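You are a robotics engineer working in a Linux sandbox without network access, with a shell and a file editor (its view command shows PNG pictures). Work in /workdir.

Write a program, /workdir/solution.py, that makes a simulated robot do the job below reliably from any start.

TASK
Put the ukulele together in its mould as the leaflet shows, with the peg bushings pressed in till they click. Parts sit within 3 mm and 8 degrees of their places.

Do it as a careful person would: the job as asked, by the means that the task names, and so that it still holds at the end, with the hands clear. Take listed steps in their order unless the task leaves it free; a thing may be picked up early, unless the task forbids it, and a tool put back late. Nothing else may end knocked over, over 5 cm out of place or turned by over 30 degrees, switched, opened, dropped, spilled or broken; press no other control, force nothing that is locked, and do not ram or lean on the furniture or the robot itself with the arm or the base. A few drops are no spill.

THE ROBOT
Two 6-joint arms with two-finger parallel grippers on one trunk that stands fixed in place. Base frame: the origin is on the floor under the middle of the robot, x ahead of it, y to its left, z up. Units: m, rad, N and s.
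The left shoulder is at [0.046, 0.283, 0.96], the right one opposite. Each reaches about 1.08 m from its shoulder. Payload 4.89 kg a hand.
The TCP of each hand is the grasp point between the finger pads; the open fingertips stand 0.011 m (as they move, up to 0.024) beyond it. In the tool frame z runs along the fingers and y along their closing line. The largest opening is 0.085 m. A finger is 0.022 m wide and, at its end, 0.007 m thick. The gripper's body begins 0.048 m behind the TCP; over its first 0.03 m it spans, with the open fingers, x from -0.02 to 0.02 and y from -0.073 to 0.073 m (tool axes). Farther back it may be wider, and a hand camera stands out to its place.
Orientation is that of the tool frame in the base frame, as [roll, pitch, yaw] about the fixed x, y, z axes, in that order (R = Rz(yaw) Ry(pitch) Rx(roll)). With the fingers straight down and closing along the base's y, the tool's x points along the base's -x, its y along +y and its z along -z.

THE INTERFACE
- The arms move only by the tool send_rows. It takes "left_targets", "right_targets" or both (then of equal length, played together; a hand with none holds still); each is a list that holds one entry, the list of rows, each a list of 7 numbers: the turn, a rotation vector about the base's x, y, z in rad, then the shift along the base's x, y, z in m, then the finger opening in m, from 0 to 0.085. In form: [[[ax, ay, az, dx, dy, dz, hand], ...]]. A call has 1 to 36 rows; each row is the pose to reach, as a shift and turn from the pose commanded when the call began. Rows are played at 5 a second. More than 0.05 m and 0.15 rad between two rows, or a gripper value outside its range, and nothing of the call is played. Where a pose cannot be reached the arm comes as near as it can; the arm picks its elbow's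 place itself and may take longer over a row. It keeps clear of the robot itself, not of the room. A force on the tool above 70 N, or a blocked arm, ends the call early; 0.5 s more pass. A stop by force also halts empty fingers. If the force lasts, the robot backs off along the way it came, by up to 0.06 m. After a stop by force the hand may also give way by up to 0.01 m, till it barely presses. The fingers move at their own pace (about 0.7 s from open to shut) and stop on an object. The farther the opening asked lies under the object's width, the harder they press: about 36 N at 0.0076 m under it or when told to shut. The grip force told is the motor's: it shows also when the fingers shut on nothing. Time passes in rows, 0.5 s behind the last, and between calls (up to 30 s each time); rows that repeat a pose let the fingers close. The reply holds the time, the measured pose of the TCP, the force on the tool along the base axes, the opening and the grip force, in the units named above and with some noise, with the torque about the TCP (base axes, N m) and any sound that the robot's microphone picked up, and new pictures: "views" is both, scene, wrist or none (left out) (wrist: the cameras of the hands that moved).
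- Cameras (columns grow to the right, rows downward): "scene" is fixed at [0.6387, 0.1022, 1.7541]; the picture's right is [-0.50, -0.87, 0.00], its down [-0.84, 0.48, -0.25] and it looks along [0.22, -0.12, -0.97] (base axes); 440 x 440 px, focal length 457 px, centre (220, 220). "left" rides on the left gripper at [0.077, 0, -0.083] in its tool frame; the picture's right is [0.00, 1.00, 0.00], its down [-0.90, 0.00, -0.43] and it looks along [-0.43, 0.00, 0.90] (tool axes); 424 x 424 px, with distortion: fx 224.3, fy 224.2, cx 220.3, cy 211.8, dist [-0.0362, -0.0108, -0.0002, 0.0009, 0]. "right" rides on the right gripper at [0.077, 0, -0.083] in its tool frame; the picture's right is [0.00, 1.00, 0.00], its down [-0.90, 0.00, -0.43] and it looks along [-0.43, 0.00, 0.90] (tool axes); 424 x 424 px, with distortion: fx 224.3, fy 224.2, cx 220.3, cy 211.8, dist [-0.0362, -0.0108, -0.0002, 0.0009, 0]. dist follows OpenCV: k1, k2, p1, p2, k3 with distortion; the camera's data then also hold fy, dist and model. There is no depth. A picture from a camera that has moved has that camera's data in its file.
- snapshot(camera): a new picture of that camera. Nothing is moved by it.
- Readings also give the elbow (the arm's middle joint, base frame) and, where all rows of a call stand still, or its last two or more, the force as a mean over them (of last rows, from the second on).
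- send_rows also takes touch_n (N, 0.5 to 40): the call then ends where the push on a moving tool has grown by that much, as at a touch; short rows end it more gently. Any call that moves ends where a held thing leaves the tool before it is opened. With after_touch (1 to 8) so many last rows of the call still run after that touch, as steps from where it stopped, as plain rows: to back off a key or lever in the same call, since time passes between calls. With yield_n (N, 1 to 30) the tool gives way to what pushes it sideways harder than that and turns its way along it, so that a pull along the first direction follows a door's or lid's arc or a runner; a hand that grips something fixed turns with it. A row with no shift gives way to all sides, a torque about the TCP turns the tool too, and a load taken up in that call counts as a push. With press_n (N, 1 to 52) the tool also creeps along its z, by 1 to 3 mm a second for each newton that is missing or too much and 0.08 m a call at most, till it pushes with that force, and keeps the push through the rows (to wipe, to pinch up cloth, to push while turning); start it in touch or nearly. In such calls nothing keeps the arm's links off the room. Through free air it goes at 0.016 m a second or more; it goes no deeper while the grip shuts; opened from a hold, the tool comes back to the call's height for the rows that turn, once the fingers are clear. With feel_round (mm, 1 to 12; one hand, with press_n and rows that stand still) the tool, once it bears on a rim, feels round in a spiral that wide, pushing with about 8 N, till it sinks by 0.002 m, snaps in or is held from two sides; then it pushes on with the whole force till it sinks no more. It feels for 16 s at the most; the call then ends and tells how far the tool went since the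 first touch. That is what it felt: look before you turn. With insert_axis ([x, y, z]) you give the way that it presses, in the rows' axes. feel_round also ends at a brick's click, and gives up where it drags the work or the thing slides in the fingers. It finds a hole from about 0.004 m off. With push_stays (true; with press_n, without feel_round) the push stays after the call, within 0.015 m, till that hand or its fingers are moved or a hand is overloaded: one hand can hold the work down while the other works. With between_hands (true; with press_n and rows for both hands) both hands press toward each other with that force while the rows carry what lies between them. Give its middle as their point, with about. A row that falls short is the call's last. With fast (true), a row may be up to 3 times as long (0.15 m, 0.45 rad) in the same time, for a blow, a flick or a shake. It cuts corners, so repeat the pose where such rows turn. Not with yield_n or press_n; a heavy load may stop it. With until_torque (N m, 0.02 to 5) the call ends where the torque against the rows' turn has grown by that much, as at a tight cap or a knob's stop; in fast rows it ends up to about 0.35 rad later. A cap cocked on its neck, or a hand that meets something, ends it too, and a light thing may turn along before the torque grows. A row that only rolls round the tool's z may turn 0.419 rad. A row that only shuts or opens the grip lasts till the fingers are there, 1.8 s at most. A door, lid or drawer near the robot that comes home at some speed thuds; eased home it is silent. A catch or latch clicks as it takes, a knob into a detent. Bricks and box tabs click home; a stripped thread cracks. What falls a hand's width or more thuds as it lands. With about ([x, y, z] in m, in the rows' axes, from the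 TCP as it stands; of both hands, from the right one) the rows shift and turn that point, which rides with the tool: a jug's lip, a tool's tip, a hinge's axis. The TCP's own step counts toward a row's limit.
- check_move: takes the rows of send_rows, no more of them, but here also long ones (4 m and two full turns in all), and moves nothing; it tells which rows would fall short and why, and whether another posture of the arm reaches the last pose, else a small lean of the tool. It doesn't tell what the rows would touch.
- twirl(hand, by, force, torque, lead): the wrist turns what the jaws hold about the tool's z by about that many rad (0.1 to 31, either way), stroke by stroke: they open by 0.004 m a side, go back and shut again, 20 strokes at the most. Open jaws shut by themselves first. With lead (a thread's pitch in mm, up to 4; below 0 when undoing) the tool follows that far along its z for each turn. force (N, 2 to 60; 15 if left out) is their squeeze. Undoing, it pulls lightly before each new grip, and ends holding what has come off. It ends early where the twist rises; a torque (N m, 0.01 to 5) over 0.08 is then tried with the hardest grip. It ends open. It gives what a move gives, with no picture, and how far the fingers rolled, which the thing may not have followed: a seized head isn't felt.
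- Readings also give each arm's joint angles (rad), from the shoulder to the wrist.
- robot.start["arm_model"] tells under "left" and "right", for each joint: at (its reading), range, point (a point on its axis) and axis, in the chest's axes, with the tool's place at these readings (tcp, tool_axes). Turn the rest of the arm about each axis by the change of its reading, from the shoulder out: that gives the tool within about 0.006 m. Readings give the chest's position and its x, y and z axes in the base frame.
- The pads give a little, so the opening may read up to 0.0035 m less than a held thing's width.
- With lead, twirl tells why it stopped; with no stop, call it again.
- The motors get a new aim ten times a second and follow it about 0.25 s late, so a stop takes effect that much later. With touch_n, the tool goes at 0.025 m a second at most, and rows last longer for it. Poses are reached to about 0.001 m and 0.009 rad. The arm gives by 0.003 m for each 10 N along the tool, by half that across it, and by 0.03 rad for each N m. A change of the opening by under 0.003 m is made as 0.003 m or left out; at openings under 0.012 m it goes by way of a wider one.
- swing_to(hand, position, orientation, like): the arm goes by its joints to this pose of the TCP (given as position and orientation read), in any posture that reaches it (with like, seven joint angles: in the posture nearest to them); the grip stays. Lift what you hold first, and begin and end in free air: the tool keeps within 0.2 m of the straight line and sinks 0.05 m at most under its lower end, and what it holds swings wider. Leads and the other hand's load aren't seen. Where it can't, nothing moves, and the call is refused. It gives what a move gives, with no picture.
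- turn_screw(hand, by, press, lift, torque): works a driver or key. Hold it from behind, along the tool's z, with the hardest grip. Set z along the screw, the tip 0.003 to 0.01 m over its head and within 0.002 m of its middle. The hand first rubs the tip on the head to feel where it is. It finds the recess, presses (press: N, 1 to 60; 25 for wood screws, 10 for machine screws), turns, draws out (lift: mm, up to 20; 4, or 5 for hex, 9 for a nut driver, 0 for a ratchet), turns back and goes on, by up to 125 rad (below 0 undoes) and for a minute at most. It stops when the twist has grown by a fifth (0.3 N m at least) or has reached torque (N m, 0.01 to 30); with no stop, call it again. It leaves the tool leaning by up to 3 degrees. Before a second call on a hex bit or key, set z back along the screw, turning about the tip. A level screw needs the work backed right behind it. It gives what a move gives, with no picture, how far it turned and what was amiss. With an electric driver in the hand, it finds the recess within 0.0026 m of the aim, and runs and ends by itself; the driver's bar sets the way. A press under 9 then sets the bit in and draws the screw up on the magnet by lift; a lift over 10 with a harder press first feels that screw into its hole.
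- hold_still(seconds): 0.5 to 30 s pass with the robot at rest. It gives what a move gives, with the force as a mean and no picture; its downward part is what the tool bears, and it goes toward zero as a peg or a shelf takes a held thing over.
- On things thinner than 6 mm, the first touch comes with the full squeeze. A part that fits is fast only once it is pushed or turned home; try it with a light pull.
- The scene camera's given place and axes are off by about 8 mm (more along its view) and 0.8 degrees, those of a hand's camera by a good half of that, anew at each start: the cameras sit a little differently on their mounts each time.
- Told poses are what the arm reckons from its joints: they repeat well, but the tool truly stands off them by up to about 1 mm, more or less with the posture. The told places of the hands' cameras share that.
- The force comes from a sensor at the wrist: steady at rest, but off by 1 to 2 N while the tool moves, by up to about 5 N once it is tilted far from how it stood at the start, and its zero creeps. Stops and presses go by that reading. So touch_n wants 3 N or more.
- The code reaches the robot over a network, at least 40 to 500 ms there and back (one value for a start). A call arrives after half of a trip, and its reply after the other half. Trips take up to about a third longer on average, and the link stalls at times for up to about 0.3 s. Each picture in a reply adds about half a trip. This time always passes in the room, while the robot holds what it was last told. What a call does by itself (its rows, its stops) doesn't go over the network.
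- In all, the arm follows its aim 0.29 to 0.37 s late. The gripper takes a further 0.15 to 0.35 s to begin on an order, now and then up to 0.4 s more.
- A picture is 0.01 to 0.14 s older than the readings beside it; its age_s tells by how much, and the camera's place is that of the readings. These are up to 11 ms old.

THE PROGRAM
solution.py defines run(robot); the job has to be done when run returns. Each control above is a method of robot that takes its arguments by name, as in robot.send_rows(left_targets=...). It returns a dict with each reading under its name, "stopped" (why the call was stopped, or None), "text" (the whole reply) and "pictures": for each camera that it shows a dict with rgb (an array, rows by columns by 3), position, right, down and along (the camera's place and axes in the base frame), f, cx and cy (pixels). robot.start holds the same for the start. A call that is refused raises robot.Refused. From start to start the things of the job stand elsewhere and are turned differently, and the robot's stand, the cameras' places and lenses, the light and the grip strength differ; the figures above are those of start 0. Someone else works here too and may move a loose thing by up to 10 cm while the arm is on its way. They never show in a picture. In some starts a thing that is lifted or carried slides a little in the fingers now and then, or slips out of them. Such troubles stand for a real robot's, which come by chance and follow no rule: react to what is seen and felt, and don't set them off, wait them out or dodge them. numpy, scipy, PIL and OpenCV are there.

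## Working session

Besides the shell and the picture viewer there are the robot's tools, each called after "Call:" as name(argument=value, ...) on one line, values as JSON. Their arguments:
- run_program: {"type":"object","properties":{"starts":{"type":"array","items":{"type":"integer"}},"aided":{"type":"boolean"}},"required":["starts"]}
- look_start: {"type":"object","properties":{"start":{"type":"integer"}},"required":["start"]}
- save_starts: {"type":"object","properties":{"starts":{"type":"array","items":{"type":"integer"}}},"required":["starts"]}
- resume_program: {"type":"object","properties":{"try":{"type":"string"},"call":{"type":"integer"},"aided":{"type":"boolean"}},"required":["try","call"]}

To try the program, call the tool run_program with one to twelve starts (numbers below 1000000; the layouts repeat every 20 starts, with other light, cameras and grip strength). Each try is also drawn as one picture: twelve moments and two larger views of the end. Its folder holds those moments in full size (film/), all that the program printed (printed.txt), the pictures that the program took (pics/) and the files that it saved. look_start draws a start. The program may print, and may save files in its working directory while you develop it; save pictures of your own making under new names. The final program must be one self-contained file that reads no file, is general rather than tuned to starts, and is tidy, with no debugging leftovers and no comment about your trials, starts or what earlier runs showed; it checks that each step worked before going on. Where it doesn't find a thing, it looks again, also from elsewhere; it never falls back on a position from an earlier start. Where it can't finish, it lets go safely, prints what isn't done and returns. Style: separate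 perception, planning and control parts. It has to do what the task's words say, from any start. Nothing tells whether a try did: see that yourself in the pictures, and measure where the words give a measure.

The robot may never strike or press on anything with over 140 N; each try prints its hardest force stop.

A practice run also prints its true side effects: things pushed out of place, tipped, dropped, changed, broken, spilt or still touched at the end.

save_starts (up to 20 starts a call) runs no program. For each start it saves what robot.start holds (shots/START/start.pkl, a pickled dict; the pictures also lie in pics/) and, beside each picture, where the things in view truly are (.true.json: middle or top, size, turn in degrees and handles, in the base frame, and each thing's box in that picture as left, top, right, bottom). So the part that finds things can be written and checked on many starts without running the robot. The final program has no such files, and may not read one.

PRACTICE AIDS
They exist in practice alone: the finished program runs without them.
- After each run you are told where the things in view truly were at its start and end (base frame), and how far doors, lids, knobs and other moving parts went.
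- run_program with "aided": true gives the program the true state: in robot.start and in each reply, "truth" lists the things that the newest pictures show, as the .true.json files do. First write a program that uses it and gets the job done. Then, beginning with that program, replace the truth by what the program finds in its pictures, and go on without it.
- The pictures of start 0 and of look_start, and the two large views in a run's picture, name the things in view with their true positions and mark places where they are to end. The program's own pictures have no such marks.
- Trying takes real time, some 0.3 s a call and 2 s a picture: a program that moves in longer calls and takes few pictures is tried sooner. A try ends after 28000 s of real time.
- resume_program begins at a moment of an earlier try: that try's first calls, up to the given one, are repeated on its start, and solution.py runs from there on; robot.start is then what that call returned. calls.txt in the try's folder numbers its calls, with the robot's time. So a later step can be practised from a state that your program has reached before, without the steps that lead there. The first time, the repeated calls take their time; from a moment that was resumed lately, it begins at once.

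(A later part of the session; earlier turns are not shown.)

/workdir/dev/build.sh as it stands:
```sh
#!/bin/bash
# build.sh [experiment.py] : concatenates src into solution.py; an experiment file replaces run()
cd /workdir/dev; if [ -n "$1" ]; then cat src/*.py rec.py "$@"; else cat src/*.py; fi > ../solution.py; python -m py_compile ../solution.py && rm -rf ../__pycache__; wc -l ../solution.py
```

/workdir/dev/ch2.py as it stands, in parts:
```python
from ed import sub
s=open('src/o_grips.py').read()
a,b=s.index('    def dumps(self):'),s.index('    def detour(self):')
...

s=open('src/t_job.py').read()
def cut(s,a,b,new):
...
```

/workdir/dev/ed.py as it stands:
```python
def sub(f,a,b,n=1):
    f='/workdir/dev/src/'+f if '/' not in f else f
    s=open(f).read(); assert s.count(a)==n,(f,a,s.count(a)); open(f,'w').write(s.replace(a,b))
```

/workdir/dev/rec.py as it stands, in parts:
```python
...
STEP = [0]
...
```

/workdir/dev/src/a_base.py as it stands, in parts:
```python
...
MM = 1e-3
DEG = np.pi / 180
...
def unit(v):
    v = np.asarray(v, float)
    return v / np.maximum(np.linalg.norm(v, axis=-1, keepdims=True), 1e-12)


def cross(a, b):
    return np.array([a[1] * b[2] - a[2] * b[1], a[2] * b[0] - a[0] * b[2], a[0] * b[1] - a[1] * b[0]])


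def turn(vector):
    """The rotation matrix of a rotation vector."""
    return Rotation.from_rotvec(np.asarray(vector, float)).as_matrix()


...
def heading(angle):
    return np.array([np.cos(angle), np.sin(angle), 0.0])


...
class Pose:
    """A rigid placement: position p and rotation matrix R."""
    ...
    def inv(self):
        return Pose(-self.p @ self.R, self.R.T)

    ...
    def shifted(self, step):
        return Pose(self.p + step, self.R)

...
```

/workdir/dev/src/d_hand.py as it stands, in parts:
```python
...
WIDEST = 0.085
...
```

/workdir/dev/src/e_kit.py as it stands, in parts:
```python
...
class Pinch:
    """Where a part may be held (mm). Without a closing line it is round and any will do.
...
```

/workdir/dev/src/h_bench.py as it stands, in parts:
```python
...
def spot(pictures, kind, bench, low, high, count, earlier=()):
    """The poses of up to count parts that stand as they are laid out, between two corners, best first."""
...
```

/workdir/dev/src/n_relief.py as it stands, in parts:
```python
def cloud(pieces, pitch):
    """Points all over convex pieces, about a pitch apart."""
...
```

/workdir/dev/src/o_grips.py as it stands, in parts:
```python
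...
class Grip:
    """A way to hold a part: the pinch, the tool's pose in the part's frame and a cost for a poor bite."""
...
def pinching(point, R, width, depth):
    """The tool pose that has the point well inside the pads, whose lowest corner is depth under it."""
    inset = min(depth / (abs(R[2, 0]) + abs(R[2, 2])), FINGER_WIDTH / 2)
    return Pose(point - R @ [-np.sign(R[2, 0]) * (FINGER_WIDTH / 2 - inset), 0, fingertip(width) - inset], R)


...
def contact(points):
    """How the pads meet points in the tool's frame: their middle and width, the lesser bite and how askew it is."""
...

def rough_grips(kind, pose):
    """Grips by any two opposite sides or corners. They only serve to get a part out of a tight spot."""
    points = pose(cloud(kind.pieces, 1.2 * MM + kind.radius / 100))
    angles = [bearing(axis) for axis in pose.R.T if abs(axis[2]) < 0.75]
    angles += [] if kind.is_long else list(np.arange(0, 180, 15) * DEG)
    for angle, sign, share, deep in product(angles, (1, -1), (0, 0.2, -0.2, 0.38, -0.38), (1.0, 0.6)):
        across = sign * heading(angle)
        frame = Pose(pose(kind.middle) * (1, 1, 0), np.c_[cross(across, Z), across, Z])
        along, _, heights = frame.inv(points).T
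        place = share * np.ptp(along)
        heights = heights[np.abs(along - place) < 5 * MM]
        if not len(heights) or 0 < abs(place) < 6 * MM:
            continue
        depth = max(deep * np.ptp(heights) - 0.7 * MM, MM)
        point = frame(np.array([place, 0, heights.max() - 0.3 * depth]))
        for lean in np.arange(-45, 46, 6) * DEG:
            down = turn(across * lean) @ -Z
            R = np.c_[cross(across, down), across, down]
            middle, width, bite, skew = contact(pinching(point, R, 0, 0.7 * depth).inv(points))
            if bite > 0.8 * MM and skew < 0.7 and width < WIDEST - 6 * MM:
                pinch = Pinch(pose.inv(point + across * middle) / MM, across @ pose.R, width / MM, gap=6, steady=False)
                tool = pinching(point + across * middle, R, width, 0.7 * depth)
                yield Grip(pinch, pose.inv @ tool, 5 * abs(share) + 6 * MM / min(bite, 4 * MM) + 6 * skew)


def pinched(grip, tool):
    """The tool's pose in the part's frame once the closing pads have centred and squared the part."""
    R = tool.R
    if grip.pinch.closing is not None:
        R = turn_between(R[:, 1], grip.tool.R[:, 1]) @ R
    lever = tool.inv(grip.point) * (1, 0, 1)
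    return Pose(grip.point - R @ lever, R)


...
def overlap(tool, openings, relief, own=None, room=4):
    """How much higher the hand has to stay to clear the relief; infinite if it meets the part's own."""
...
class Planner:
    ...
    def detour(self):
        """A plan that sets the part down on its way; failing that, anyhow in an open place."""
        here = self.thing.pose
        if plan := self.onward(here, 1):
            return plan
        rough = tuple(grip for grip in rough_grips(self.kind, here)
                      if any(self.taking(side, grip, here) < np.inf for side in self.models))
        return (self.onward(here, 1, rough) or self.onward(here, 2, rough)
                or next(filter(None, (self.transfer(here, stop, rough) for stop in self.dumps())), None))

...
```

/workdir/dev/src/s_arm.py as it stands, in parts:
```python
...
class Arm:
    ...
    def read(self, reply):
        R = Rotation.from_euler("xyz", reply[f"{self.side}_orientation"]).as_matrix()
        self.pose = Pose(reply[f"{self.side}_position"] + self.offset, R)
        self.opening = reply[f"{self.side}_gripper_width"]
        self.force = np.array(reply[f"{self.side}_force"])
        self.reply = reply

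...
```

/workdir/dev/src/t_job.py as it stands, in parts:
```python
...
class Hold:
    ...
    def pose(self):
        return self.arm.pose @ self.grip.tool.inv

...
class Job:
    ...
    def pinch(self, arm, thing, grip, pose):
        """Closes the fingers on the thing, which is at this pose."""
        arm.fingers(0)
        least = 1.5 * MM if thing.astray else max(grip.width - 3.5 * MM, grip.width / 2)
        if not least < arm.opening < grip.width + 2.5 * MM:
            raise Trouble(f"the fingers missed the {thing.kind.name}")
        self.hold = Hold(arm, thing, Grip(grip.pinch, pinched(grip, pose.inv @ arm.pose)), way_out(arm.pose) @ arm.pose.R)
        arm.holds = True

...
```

```bash
cd /workdir/dev; python - <<'E'
from ed import sub
s=open('src/o_grips.py').read()
a,b=s.index('def rough_grips'),s.index('def pinched')
s=s[:a]+'''def rough_closings(kind, pose):
    """Closing lines along the part's axes, level or partly tilted with them, and for a short part all level ones."""
    lines = [unit(axis * (1, 1, share)) for axis in pose.R.T if abs(axis[2]) < 0.75
             for share in ((0, 0.4, 0.7) if abs(axis[2]) > 0.15 else (0,))]
    lines += [] if kind.is_long else [heading(angle) for angle in np.arange(0, 180, 15) * DEG]
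    return lines + [-line for line in lines]


def rough_grips(kind, pose, relief):
    """Grips by any two opposite sides or corners, as deep as there is room. They get a part out of a tight spot."""
    points, gap = pose(cloud(kind.pieces, 1.2 * MM + kind.radius / 100)), 5
    for across, share in product(rough_closings(kind, pose), (0, 0.2, -0.2, 0.38, -0.38)):
        up = unit(Z - across * across[2])
        frame = Pose(pose(kind.middle), np.c_[cross(across, up), across, up])
        along, _, heights = frame.inv(points).T
        place = share * np.ptp(along)
        heights = heights[np.abs(along - place) < 5 * MM]
        if not len(heights) or 0 < abs(place) < 6 * MM:
            continue
        depth = np.clip(np.ptp(heights) - 0.7 * MM, MM, 0.02)
        point = frame(np.array([place, 0, heights.max() - 0.3 * depth]))
        for lean in np.arange(-45, 46, 6) * DEG:
            along = turn(across * lean) @ -up
            R = np.c_[cross(across, along), across, along]
            middle, width, _, _ = contact(pinching(point, R, 0, 0.7 * depth).inv(points))
            if 0 < width < WIDEST - gap * MM:
                pinch = Pinch(pose.inv(point + across * middle) / MM, across @ pose.R, width / MM, gap=gap, steady=False)
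                tool = pinching(point + across * middle, R, width, 0.7 * depth)
                tool = tool.shifted(up / up[2] * max(0.0, overlap(tool, (width, width + gap * MM), relief) + 0.2 * MM))
                middle, _, bite, skew = contact(tool.inv(points))
                if bite > 0.8 * MM and skew < 0.7 and abs(middle) < 2 * MM:
                    yield Grip(pinch, pose.inv @ tool, 5 * abs(share) + 6 * MM / min(bite, 4 * MM) + 6 * skew)


'''+s[b:]
s=s.replace('rough_grips(self.kind, here)','rough_grips(self.kind, here, self.relief)')
open('src/o_grips.py','w').write(s)
sub('t_job.py','least = 1.5 * MM if thing.astray else max','least = 1.5 * MM if thing.astray or not grip.pinch.steady else max')
E
(ALL=1 timeout 300 python d2.py ../runs/044_start199/state12.pkl 2 26 12 2>&1| cut -c1-230 | grep -E "push|drag|NONE|END|rror|w3[0-6]| [AB] -?[0-9.]+ w" > /tmp/a.txt) & (ALL=1 timeout 300 python d2.py ../runs/044_start199/state08.pkl 3 20 11 2>&1 | cut -c1-260 > /tmp/b.txt); wait; cat /tmp/a.txt; grep -E "push|drag|NONE|END|rror| [0-9][0-9]s" /tmp/b.txt; wc -l /tmp/b.txt
```

```text
12 fretboard [889.   21.7 760.1] yaw-103.4 up[0.07 0.6  0.8 ] | l B 3.0 w42 lean28 az-20 up[-0.  0.  1.] 2s | DIRECT 1s
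12 fretboard [868.8  -4.3 751.4] yaw-94.8 up[0.01 0.47 0.88] | l A -5.0 w39 lean21 az4 up[-0.  0.  1.] 3s | DIRECT 0s
12 fretboard [793.3 -57.2 767.3] yaw-97.5 up[ 0.01 -0.56  0.83] | r A -4.0 w43 lean27 az152 up[-0.  0.  1.] 2s | DIRECT 0s
12 fretboard [756.  -82.3 753.6] yaw-88.5 up[0.01 0.59 0.81] | l A -3.0 w42 lean27 az8 up[-0.  0.  1.] 1s | DIRECT 0s
12 fretboard [746.6 -94.7 750.4] yaw-89.7 up[0.   0.39 0.92] | l B 5.0 w44 lean17 az-10 up[-0.  0.  1.] 4s | DIRECT 1s
12 fretboard [ 721.4 -120.4  751.7] yaw-91.9 up[ 0.01 -0.49  0.87] | r A -0.0 w45 lean13 az165 up[ 0.  -0.3  1. ] 2s | DIRECT 0s
12 fretboard [781.9 -63.6 772.2] yaw-93.3 up[-0.03 -0.55  0.84] | r A -4.0 w41 lean26 az156 up[-0.  0.  1.] 1s | DIRECT 0s
12 fretboard [859.7  -3.3 749.5] yaw-89.7 up[0.02 0.29 0.96] | push [ 0. 75.] 2+1s | l B 6.0 w40 lean11 az-17 up[-0.  0.  1.] 2s | DIRECT 0s
12 fretboard [758.8 -88.6 762.6] yaw-94.4 up[-0.06  0.61  0.79] | l B 3.0 w42 lean28 az-11 up[-0.  0.  1.] 1s | DIRECT 0s
12 fretboard [862.7  -4.6 750.3] yaw-89.2 up[0.03 0.3  0.95] | l B 2.0 w39 lean9 az91 up[0.  0.1 1. ] 2s | DIRECT 0s
12 fretboard [841.2 -21.3 751.2] yaw-94.0 up[ 0.02 -0.39  0.92] | l A -8.0 w39 lean36 az-117 up[-0.  0.  1.] 1s | DIRECT 0s
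11 peg bushing [871.  -32.4 755.6] yaw-200.6 up[-0.    0.9   0.44] | l B 4.0 w13 lean15 az15 up[0.  0.9 0.3] 12s | r A -6.0 w12 lean47 az-2 up[0. 0. 1.] 1s | DIRECT 0s
11 peg bushing [874.8 -10.7 756.1] yaw-90.0 up[-0.  0. -1.] | l A -0.0 w7 lean5 az-0 up[-0.  0. -1.] 35s | l A -9.0 w7 lean50 az-180 up[0. 1. 0.] 25s | l A -6.0 w12 lean47 az178 up[0. 0. 1.] 0s | DIRECT 0s
11 peg bushing [ 842.6 -232.3  744.1] yaw-90.0 up[-0.  0. -1.] | r A 0.0 w7 lean10 az-180 up[-0.  0. -1.] 27s | l A -9.0 w7 lean50 az-180 up[0. 1. 0.] 27s | l A -6.0 w12 lean47 az178 up[0. 0. 1.] 1s | DIRECT 0s
11 peg bushing [ 843.2 -114.8  744.5] yaw-72.8 up[0.   0.95 0.32] | l B 5.0 w12 lean21 az17 up[0.  0.9 0.3] 11s | r A -6.0 w12 lean47 az-2 up[0. 0. 1.] 1s | DIRECT 0s
11 peg bushing [912.4 148.6 744.1] yaw-90.0 up[ 0. -0. -1.] | l B 5.0 w12 lean3 az-180 up[ 0. -0. -1.] 32s | l A -9.0 w7 lean50 az-180 up[0. 1. 0.] 30s | l A -6.0 w12 lean47 az178 up[0. 0. 1.] 0s | DIRECT 0s
11 peg bushing [888.8 129.5 744.1] yaw-90.0 up[-0.  0. -1.] | l A -7.0 w12 lean15 az-90 up[-0.  0. -1.] 21s | l A -9.0 w7 lean50 az-180 up[0. 1. 0.] 18s | l A -6.0 w12 lean47 az178 up[0. 0. 1.] 0s | DIRECT 0s
12 /tmp/b.txt
```

```bash
cd /workdir/dev; head -3 x3.py | cut -c1-100; ./build.sh x3.py; python -m pyflakes ../solution.py 2>/dev/null | head; cat st.py
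```

```text
STATE = None; FIRST = 0; LAST = 20; DROPS = 0.5; LIMIT = 3200
PATIENCE = 6; ROUNDS = 14
import resource
3172 ../solution.py
import re,glob,sys,collections
names='brace brace board peg peg peg peg neck bush bush bush bush fret bridge nut saddle pin pin pin pin'.split()
S=collections.defaultdict(list); L=collections.defaultdict(list)
for d in sorted(glob.glob(f'/workdir/runs/{sys.argv[1]}')):
    k=None; how=''
    for l in open(d+'/trace.txt'):
        if l.startswith('STEP'): k=int(l.split()[1])
        if l.startswith('   settle'): how=''
        if l.startswith('   push (8'): how=how or 'p'
        if l.startswith('   round'): how='R'
        if l.startswith('   measure_seated'): S[names[k]].append((float(re.search(r' a(\S+)',l)[1]),d[-3:]+':%d'%k))
        m=re.match(r'   (lower|rock) (\w+) \[(.*)\]',l)
        if m: L[names[k]].append((d[-3:],k,how,m[2]=='True',[round(float(x),1) for x in m[3].split()]))
for n in S:
    print('==',n,'seated:',' '.join('%.2f(%s)'%x if x[0]<.8 else '' for x in sorted(S[n])).strip(),'n',len(S[n]))
    print('   ',collections.Counter((x[2],x[3]) for x in L[n]))
    print('    odd:',[x for x in L[n] if not x[3] or max(map(abs,x[4][:2]))>1.6][:14])
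    z=sorted(x[4][2] for x in L[n] if x[3]); print('    z',z[0],z[len(z)//2],z[-4:])
```

Call:
run_program(starts=[211,212,213,214,215,216], aided=true)

```text
start 211: the program ran to its end; ended at 2790 s after 1071 calls; force stops 0; side effects: none; picture: runs/045_start211/film.png
truly, at the start (base frame, m): short brace middle [1.023, 0.144, 0.753], turned -6.0 degrees; long brace middle [1.08, 0.134, 0.746], turned -1.0 degrees; soundboard middle [0.757, 0.241, 0.756], turned -90.0 degrees; ukulele neck middle [0.885, 0.194, 0.768], turned -90.0 degrees; fretboard middle [0.701, -0.131, 0.754], turned -90.0 degrees; bridge middle [0.679, 0.044, 0.744], turned 21.0 degrees; tuning peg middle [0.813, 0.055, 0.769], turned -90.0 degrees; tuning peg middle [0.813, 0.013, 0.769], turned -90.0 degrees; tuning peg middle [0.813, -0.029, 0.769], turned -90.0 degrees; tuning peg middle [0.813, -0.071, 0.769], turned -90.0 degrees; string nut middle [0.777, -0.115, 0.756], turned 0.0 degrees; saddle middle [0.777, -0.2, 0.756], turned 0.0 degrees; green plug middle [0.715, -0.308, 0.746], turned 90.0 degrees; green plug middle [0.715, -0.352, 0.746], turned 90.0 degrees; orange plug middle [0.715, -0.398, 0.746], turned 90.0 degrees; orange plug middle [0.715, -0.442, 0.746], turned 90.0 degrees
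truly, at the end (base frame, m): soundboard middle [0.96, -0.126, 0.808], turned -90.0 degrees; ukulele neck middle [0.961, 0.134, 0.783], turned -90.0 degrees; fretboard middle [0.961, 0.072, 0.809], turned -90.0 degrees; bridge middle [0.96, -0.164, 0.811], turned -89.0 degrees; bridge pin middle [0.981, -0.17, 0.808], turned -86.0 degrees; bridge pin middle [0.94, -0.17, 0.808], turned -130.0 degrees; bridge pin middle [0.953, -0.17, 0.808], turned 36.0 degrees; bridge pin middle [0.967, -0.17, 0.808], turned -74.0 degrees; string nut middle [0.962, 0.189, 0.811], turned -90.0 degrees; saddle middle [0.961, -0.159, 0.816], turned 91.0 degrees; dome knob middle [0.697, 0.414, 0.749], turned -90.0 degrees; knurled nut middle [0.691, 0.522, 0.755], turned -90.0 degrees; orange plug middle [0.715, -0.398, 0.746], turned 90.0 degrees; orange plug middle [0.715, -0.442, 0.746], turned 90.0 degrees; green plug middle [0.715, -0.352, 0.746], turned 90.0 degrees; white plug middle [0.715, -0.488, 0.746], turned 90.0 degrees
failed []

start 212: the program ran to its end; ended at 2365 s after 974 calls; force stops 0; side effects: none; picture: runs/045_start212/film.png
truly, at the start (base frame, m): short brace middle [1.022, 0.141, 0.753], turned -6.0 degrees; long brace middle [1.08, 0.168, 0.746], turned 16.0 degrees; soundboard middle [0.757, 0.241, 0.756], turned -90.0 degrees; ukulele neck middle [0.885, 0.194, 0.768], turned -90.0 degrees; fretboard middle [0.711, -0.125, 0.754], turned -95.0 degrees; bridge middle [0.68, 0.066, 0.744], turned -23.0 degrees; tuning peg middle [0.813, 0.055, 0.769], turned -90.0 degrees; bridge pin middle [0.777, 0.06, 0.759], turned -90.0 degrees; tuning peg middle [0.813, 0.013, 0.769], turned -90.0 degrees; bridge pin middle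 [0.777, 0.026, 0.759], turned -90.0 degrees; tuning peg middle [0.813, -0.029, 0.769], turned -90.0 degrees; bridge pin middle [0.777, -0.008, 0.759], turned -90.0 degrees; tuning peg middle [0.813, -0.071, 0.769], turned -90.0 degrees; bridge pin middle [0.777, -0.042, 0.759], turned -90.0 degrees; string nut middle [0.777, -0.115, 0.756], turned 0.0 degrees; saddle middle [0.777, -0.2, 0.756], turned 0.0 degrees
truly, at the end (base frame, m): soundboard middle [0.961, -0.125, 0.808], turned -90.0 degrees; ukulele neck middle [0.96, 0.135, 0.783], turned -90.0 degrees; fretboard middle [0.96, 0.072, 0.809], turned -90.0 degrees; bridge middle [0.961, -0.163, 0.811], turned -90.0 degrees; bridge pin middle [0.94, -0.168, 0.808], turned -101.0 degrees; string nut middle [0.96, 0.189, 0.811], turned -91.0 degrees; dome knob middle [0.697, 0.414, 0.749], turned -90.0 degrees; orange plug middle [0.716, -0.398, 0.746], turned 90.0 degrees; orange plug middle [0.716, -0.442, 0.746], turned 90.0 degrees; green plug middle [0.716, -0.352, 0.746], turned 90.0 degrees; green plug middle [0.716, -0.308, 0.746], turned 90.0 degrees; white plug middle [0.716, -0.488, 0.746], turned 90.0 degrees; dome knob middle [0.749, 0.414, 0.749], turned -90.0 degrees; output jack middle [0.753, 0.474, 0.755], turned -90.0 degrees; potentiometer middle [0.75, 0.528, 0.758], turned -90.0 degrees; white plug middle [0.716, -0.532, 0.746], turned 90.0 degrees
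failed []

start 213: the program ran to its end; ended at 2770 s after 950 calls; force stops 0; side effects: none; picture: runs/045_start213/film.png
truly, at the start (base frame, m): short brace middle [1.018, 0.142, 0.753], turned -8.0 degrees; long brace middle [1.059, 0.129, 0.754], turned -6.0 degrees; soundboard middle [0.757, 0.241, 0.756], turned -90.0 degrees; ukulele neck middle [0.885, 0.194, 0.768], turned -90.0 degrees; fretboard middle [0.698, -0.128, 0.754], turned -88.0 degrees; bridge middle [0.715, 0.066, 0.744], turned 1.0 degrees; tuning peg middle [0.813, 0.055, 0.769], turned -90.0 degrees; tuning peg middle [0.813, 0.013, 0.769], turned -90.0 degrees; tuning peg middle [0.813, -0.029, 0.769], turned -90.0 degrees; tuning peg middle [0.813, -0.071, 0.769], turned -90.0 degrees; string nut middle [0.777, -0.115, 0.756], turned 0.0 degrees; saddle middle [0.777, -0.2, 0.756], turned 0.0 degrees; peg bushing middle [0.807, -0.191, 0.759], turned -99.0 degrees; peg bushing middle [0.82, -0.227, 0.759], turned -99.0 degrees; green plug middle [0.715, -0.308, 0.746], turned 90.0 degrees; green plug middle [0.715, -0.352, 0.746], turned 90.0 degrees
truly, at the end (base frame, m): soundboard middle [0.96, -0.126, 0.808], turned -90.0 degrees; ukulele neck middle [0.96, 0.134, 0.783], turned -90.0 degrees; fretboard middle [0.698, -0.128, 0.754], turned -88.0 degrees; bridge middle [0.715, 0.066, 0.744], turned 1.0 degrees; tuning peg middle [0.858, 0.078, 0.746], turned 21.0 degrees; bridge pin middle [0.777, 0.06, 0.759], turned -90.0 degrees; tuning peg middle [0.975, 0.257, 0.791], turned -90.0 degrees; bridge pin middle [0.777, 0.026, 0.759], turned -90.0 degrees; tuning peg middle [0.945, 0.257, 0.791], turned -90.0 degrees; bridge pin middle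 [0.777, -0.008, 0.759], turned -90.0 degrees; tuning peg middle [0.975, 0.22, 0.791], turned -90.0 degrees; string nut middle [0.777, -0.115, 0.756], turned 0.0 degrees; saddle middle [0.777, -0.2, 0.756], turned 0.0 degrees; peg bushing middle [0.946, 0.257, 0.802], turned -67.0 degrees; peg bushing middle [0.976, 0.257, 0.802], turned -65.0 degrees; peg bushing middle [0.976, 0.22, 0.802], turned -165.0 degrees
failed [6, 11]

start 214: the program ran to its end; ended at 3215 s after 1135 calls; force stops 0; side effects: none; picture: runs/045_start214/film.png
truly, at the start (base frame, m): short brace middle [1.009, 0.116, 0.743], turned 2.0 degrees; long brace middle [1.072, 0.14, 0.754], turned -4.0 degrees; soundboard middle [0.757, 0.241, 0.756], turned -90.0 degrees; ukulele neck middle [0.885, 0.194, 0.768], turned -90.0 degrees; fretboard middle [0.701, -0.131, 0.754], turned -90.0 degrees; bridge middle [0.683, 0.065, 0.744], turned 27.0 degrees; tuning peg middle [0.813, 0.055, 0.769], turned -90.0 degrees; bridge pin middle [0.777, 0.06, 0.759], turned -90.0 degrees; tuning peg middle [0.813, 0.013, 0.769], turned -90.0 degrees; bridge pin middle [0.777, 0.026, 0.759], turned -90.0 degrees; tuning peg middle [0.813, -0.029, 0.769], turned -90.0 degrees; string nut middle [0.777, -0.115, 0.756], turned 0.0 degrees; saddle middle [0.777, -0.2, 0.756], turned 0.0 degrees; green plug middle [0.716, -0.308, 0.746], turned 90.0 degrees; green plug middle [0.716, -0.352, 0.746], turned 90.0 degrees; orange plug middle [0.716, -0.398, 0.746], turned 90.0 degrees
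truly, at the end (base frame, m): soundboard middle [0.96, -0.124, 0.808], turned -90.0 degrees; ukulele neck middle [0.96, 0.134, 0.783], turned -90.0 degrees; fretboard middle [0.96, 0.071, 0.809], turned -90.0 degrees; bridge middle [0.96, -0.162, 0.811], turned -90.0 degrees; bridge pin middle [0.776, 0.06, 0.759], turned -89.0 degrees; bridge pin middle [0.777, 0.026, 0.759], turned -90.0 degrees; bridge pin middle [0.777, -0.008, 0.759], turned -103.0 degrees; bridge pin middle [0.981, -0.167, 0.808], turned 75.0 degrees; string nut middle [0.959, 0.189, 0.811], turned 90.0 degrees; saddle middle [0.73, -0.149, 0.741], turned -38.0 degrees; dome knob middle [0.697, 0.414, 0.749], turned -90.0 degrees; orange plug middle [0.716, -0.398, 0.746], turned 90.0 degrees; orange plug middle [0.716, -0.442, 0.746], turned 90.0 degrees; green plug middle [0.716, -0.352, 0.746], turned 90.0 degrees; green plug middle [0.716, -0.308, 0.746], turned 90.0 degrees; white plug middle [0.716, -0.488, 0.746], turned 90.0 degrees
failed [15]

start 215: the program ran to its end; ended at 1127 s after 393 calls; force stops 0; side effects: none; picture: runs/045_start215/film.png
truly, at the start (base frame, m): short brace middle [1.006, 0.116, 0.746], turned 0.0 degrees; long brace middle [1.063, 0.099, 0.754], turned 2.0 degrees; soundboard middle [0.757, 0.241, 0.756], turned -90.0 degrees; ukulele neck middle [0.885, 0.194, 0.768], turned -90.0 degrees; fretboard middle [0.701, -0.131, 0.754], turned -90.0 degrees; bridge middle [0.723, 0.043, 0.744], turned -1.0 degrees; tuning peg middle [0.813, 0.055, 0.769], turned -90.0 degrees; bridge pin middle [0.777, 0.06, 0.759], turned -90.0 degrees; tuning peg middle [0.813, 0.013, 0.769], turned -90.0 degrees; tuning peg middle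 [0.813, -0.029, 0.769], turned -90.0 degrees; tuning peg middle [0.813, -0.071, 0.769], turned -90.0 degrees; string nut middle [0.777, -0.115, 0.756], turned 0.0 degrees; saddle middle [0.777, -0.2, 0.756], turned 0.0 degrees; peg bushing middle [0.815, -0.102, 0.759], turned -100.0 degrees; peg bushing middle [0.823, -0.145, 0.759], turned -88.0 degrees; peg bushing middle [0.807, -0.191, 0.759], turned -81.0 degrees
truly, at the end (base frame, m): soundboard middle [0.96, -0.125, 0.808], turned -90.0 degrees; ukulele neck middle [0.929, 0.167, 0.797], turned -101.0 degrees; fretboard middle [0.701, -0.131, 0.754], turned -90.0 degrees; bridge middle [0.723, 0.043, 0.744], turned -1.0 degrees; bridge pin middle [0.777, 0.06, 0.759], turned -90.0 degrees; tuning peg middle [0.945, 0.219, 0.791], turned -90.0 degrees; bridge pin middle [0.777, 0.026, 0.759], turned -90.0 degrees; bridge pin middle [0.777, -0.008, 0.759], turned -90.0 degrees; bridge pin middle [0.777, -0.042, 0.759], turned -90.0 degrees; string nut middle [0.777, -0.115, 0.756], turned 0.0 degrees; saddle middle [0.777, -0.2, 0.756], turned 0.0 degrees; peg bushing middle [0.815, -0.102, 0.759], turned -100.0 degrees; peg bushing middle [0.823, -0.145, 0.759], turned -88.0 degrees; peg bushing middle [0.807, -0.191, 0.759], turned -81.0 degrees; peg bushing middle [0.813, -0.222, 0.759], turned -83.0 degrees; dome knob middle [0.697, 0.414, 0.749], turned -90.0 degrees
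failed [7]

start 216: the program ran to its end; ended at 1884 s after 772 calls; force stops 0; side effects: none; picture: runs/045_start216/film.png
truly, at the start (base frame, m): short brace middle [1.026, 0.117, 0.754], turned 3.0 degrees; long brace middle [1.064, 0.103, 0.754], turned -9.0 degrees; soundboard middle [0.757, 0.241, 0.756], turned -90.0 degrees; ukulele neck middle [0.885, 0.194, 0.768], turned -90.0 degrees; fretboard middle [0.701, -0.131, 0.754], turned -90.0 degrees; bridge middle [0.712, 0.047, 0.744], turned 12.0 degrees; tuning peg middle [0.813, 0.055, 0.769], turned -90.0 degrees; bridge pin middle [0.777, 0.06, 0.759], turned -90.0 degrees; tuning peg middle [0.813, 0.013, 0.769], turned -90.0 degrees; bridge pin middle [0.777, 0.026, 0.759], turned -90.0 degrees; tuning peg middle [0.813, -0.029, 0.769], turned -90.0 degrees; bridge pin middle [0.777, -0.008, 0.759], turned -90.0 degrees; tuning peg middle [0.813, -0.071, 0.769], turned -90.0 degrees; bridge pin middle [0.777, -0.042, 0.759], turned -90.0 degrees; string nut middle [0.777, -0.115, 0.756], turned 0.0 degrees; saddle middle [0.777, -0.2, 0.756], turned 0.0 degrees
truly, at the end (base frame, m): soundboard middle [0.961, -0.124, 0.808], turned -89.0 degrees; ukulele neck middle [0.96, 0.134, 0.783], turned -90.0 degrees; fretboard middle [0.959, 0.072, 0.809], turned -90.0 degrees; bridge middle [0.962, -0.162, 0.811], turned -89.0 degrees; tuning peg middle [0.945, 0.219, 0.791], turned -90.0 degrees; tuning peg middle [0.975, 0.219, 0.791], turned -90.0 degrees; tuning peg middle [0.945, 0.256, 0.791], turned -90.0 degrees; tuning peg middle [0.975, 0.257, 0.791], turned -90.0 degrees; string nut middle [0.96, 0.189, 0.811], turned -91.0 degrees; saddle middle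 [0.881, -0.185, 0.812], turned 55.0 degrees; peg bushing middle [0.945, 0.257, 0.802], turned -63.0 degrees; peg bushing middle [0.975, 0.257, 0.802], turned -62.0 degrees; peg bushing middle [0.975, 0.22, 0.802], turned 16.0 degrees; peg bushing middle [0.945, 0.22, 0.804], turned -101.0 degrees; dome knob middle [0.697, 0.414, 0.749], turned -90.0 degrees; orange plug middle [0.715, -0.398, 0.746], turned 90.0 degrees
failed []
```

```bash
cd /workdir/dev; cat > sm.sh <<'E'
#!/bin/bash
# sm.sh run : one line per step with events
for d in /workdir/runs/$1_*; do echo "== ${d##*/}"; awk '/^STEP/{if(s!="")print k": "s; s=""; k=$2} /FORCED/{s=s"F"} /SLIP/{s=s"! "} /^  detour/{s=s ($0~/None/?"d0 ":"d ")} /^  drag/{s=s"drag "} /^  shove/{if(k>1||s!="")s=s"push "} /^PRINT/{if($0!~/slipped/){sub(/^PRINT [a-z ]*: /,""); gsub(/the /,""); s=s"<"substr($0,1,22)"> "}} /^CRASH/{s=s"CRASH "} END{if(s!="")print k": "s}' $d/trace.txt | tr '\n' ';'; echo; done
E
chmod +x sm.sh; ./sm.sh 045
```

```text
== 045_start211
0: ! push push push push push push push ;1: F! ;3: F! ;6: F! ;8: ! d <fingers missed peg bus> d ;11: F! d d ;12: F! d ;13: F! d ! ;14: F! ;15: F! d ;16: F! ;18: F! <bridge pin does not sh> ;
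== 045_start212
0: F! push push push push push push push push push ;2: F! ;4: F! ;6: F! ;7: F! ;10: <peg bushing does not s> F! ;12: F! d ;13: F! ;14: F! ;15: F! ;16: F! d <fingers missed bridge > d d ;17: F! ;19: F! ;
== 045_start213
0: F! ;1: F! ;5: F! d ;6: <tuning peg does not go> d ! d0 <there is no way to tak> d0 <there is no way to tak> d0 <there is no way to tak> d0 <there is no way to tak> <PRINT TROUBLE 6 tuning> ;7: F! ;10: F! <bushing does not drop > d ;11: F! d <peg bushing does not s> <peg bushing does not s> <bushing did not click> drag d <peg bushing does not s> <fingers missed peg bus> <PRINT TROUBLE 11 peg b> ;
== 045_start214
2: F! <soundboard does not sh> ;3: F! ;4: F! ;6: F! ;9: <peg bushing does not s> ;11: ! d d d ! d d d ;12: F! d ! d ;13: F! ;14: <nut does not show wher> d F! d <nut does not show in i> ;15: <saddle does not show w> d F! d <fingers missed saddle> d <fingers missed saddle> push d0 <there is no way to tak> d0 push d <fingers missed saddle> <PRINT TROUBLE 15 saddl> ;16: ! d <bridge pin does not sh> <fingers missed bridge > d0 drag d ;
== 045_start215
0: F! ;2: F! ;4: F! ;6: F! ;7: F! <PRINT TROUBLE 7 no nec> ;
== 045_start216
0: F! ;1: F! ;4: F! ;7: F! ;9: F! ;10: F! d d d d d ;12: F! d ;13: F! ;14: F! ;15: F! <fingers missed saddle> ;19: F! ;
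```

```bash
cd /workdir/dev; ls; wc -c src/*; cat x3.py | head -80
```

```text
b1.py
b10.py
b11.py
b2.py
b3.py
b4.py
b5.py
b6.py
b7.py
b8.py
b9.py
ba.py
build.sh
c1.py
c10.py
c2.py
c3.py
c4.py
c5.py
c6.py
c7.py
c8.py
c9.py
cal0.pkl
cal1.pkl
cal2.pkl
ch1.py
ch2.py
chain.txt
cs.py
d1.out
d1.py
d1a.out
d1b.out
d2.py
d3.py
d4.py
d5.py
d6.py
d7.py
d8.py
e1.py
e2.py
e3.py
e4.py
e5.py
e6.py
e_.py
ed.py
ev.sh
f1.py
f2.py
f3.py
fc.py
fc1.out
fd.py
fs.py
g1.pkl
g1.py
g1b.py
g2.pkl
g2.py
k1.py
k2.py
k3.py
k4.py
k5.py
k6.py
kin.py
lp.py
m1.py
mock.py
n1.py
n2.py
n3.py
old
ov.py
p1.py
pg.py
q1.py
q2.py
q3.py
rec.py
sh.py
show.py
sm.sh
src
st.py
sv.out
sv.py
t1.py
t2.py
t3.py
t4.py
t5.py
tk.py
tr.py
tr.sh
x1.py
x2.py
x3.py
x4.py
x5.py
xlib.py
z1.py
z2.py
z3.py
z4.py
z5.py
z6.py
z7.py
z8.py
  3244 src/a_base.py
  7330 src/c_edges.py
  2402 src/d_hand.py
 17443 src/e_kit.py
  7588 src/f_picture.py
  7656 src/g_search.py
 15891 src/h_bench.py
  6982 src/i_astray.py
  4911 src/m_kinematics.py
  5271 src/n_relief.py
 22506 src/o_grips.py
  8124 src/p_braces.py
  7814 src/s_arm.py
 26776 src/t_job.py
143938 total
STATE = None; FIRST = 0; LAST = 20; DROPS = 0.5; LIMIT = 3200
PATIENCE = 6; ROUNDS = 14
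import resource
_carry = Job.carry; DROPPED = set(); DICE = []
def carry(self, target):
    if not DICE: DICE.append(np.random.default_rng(int(self.bench.mould.p[0] * 1e8) % 100000))
    k = STEP[0]
    if k in DROPPED: return _carry(self, target)
    DROPPED.add(k)
    if DICE[0].uniform() >= DROPS * {0: .8, 1: .8, 2: 1.5, 7: 1, 12: 2, 13: 1.5, 14: 2, 15: 2}.get(k, .8): return _carry(self, target)
    arm = self.hold.arm; share = DICE[0].uniform(.05, 1); move = arm.move
    def cut(poses, rest=1):
        del arm.move
        arm.move(poses[:max(3, int(len(poses) * share))]); at = arm.pose
        arm.holds = False; arm.fingers(arm.opening + 0.008); arm.go(arm.model.in_reach(arm.aim.shifted(Z * 0.03))); arm.fingers(0); arm.held_at = at
        say('  FORCED', share); raise Trouble('the part slipped out of the fingers')
    arm.move = cut
    _carry(self, target)
Job.carry = carry
_print = print
def print(*a):
    say('PRINT', *a)
def run(robot):
    failed = []
    try:
        robot, job = begin(robot, STATE)
        for k, step in list(enumerate(leaflet()))[FIRST:LAST]:
            checkpoint(robot, job, k); say('STEP', k, step.kind.name, 'call', robot.n, 't', robot.t, 'cpu %.0f MB %d' % (time.process_time(), resource.getrusage(0).ru_maxrss // 1024)); STEP[0] = k
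            try:
                job.do(step)
            except Exception as e:
                print('TROUBLE', k, e); failed.append(k)
                if not isinstance(e, Trouble): say('CRASH', traceback.format_exc())
                if job.hold or k in (2, 7, 12, 13) or len(failed) > 1: break
            finally:
                flush('fit%02d' % k)
            if robot.t > LIMIT: break
        job.park(job.arms[job.working])
    except Exception:
        say('CRASH', traceback.format_exc()); _print(traceback.format_exc()[-500:])
    _print('failed', failed)
    robot.save()
```

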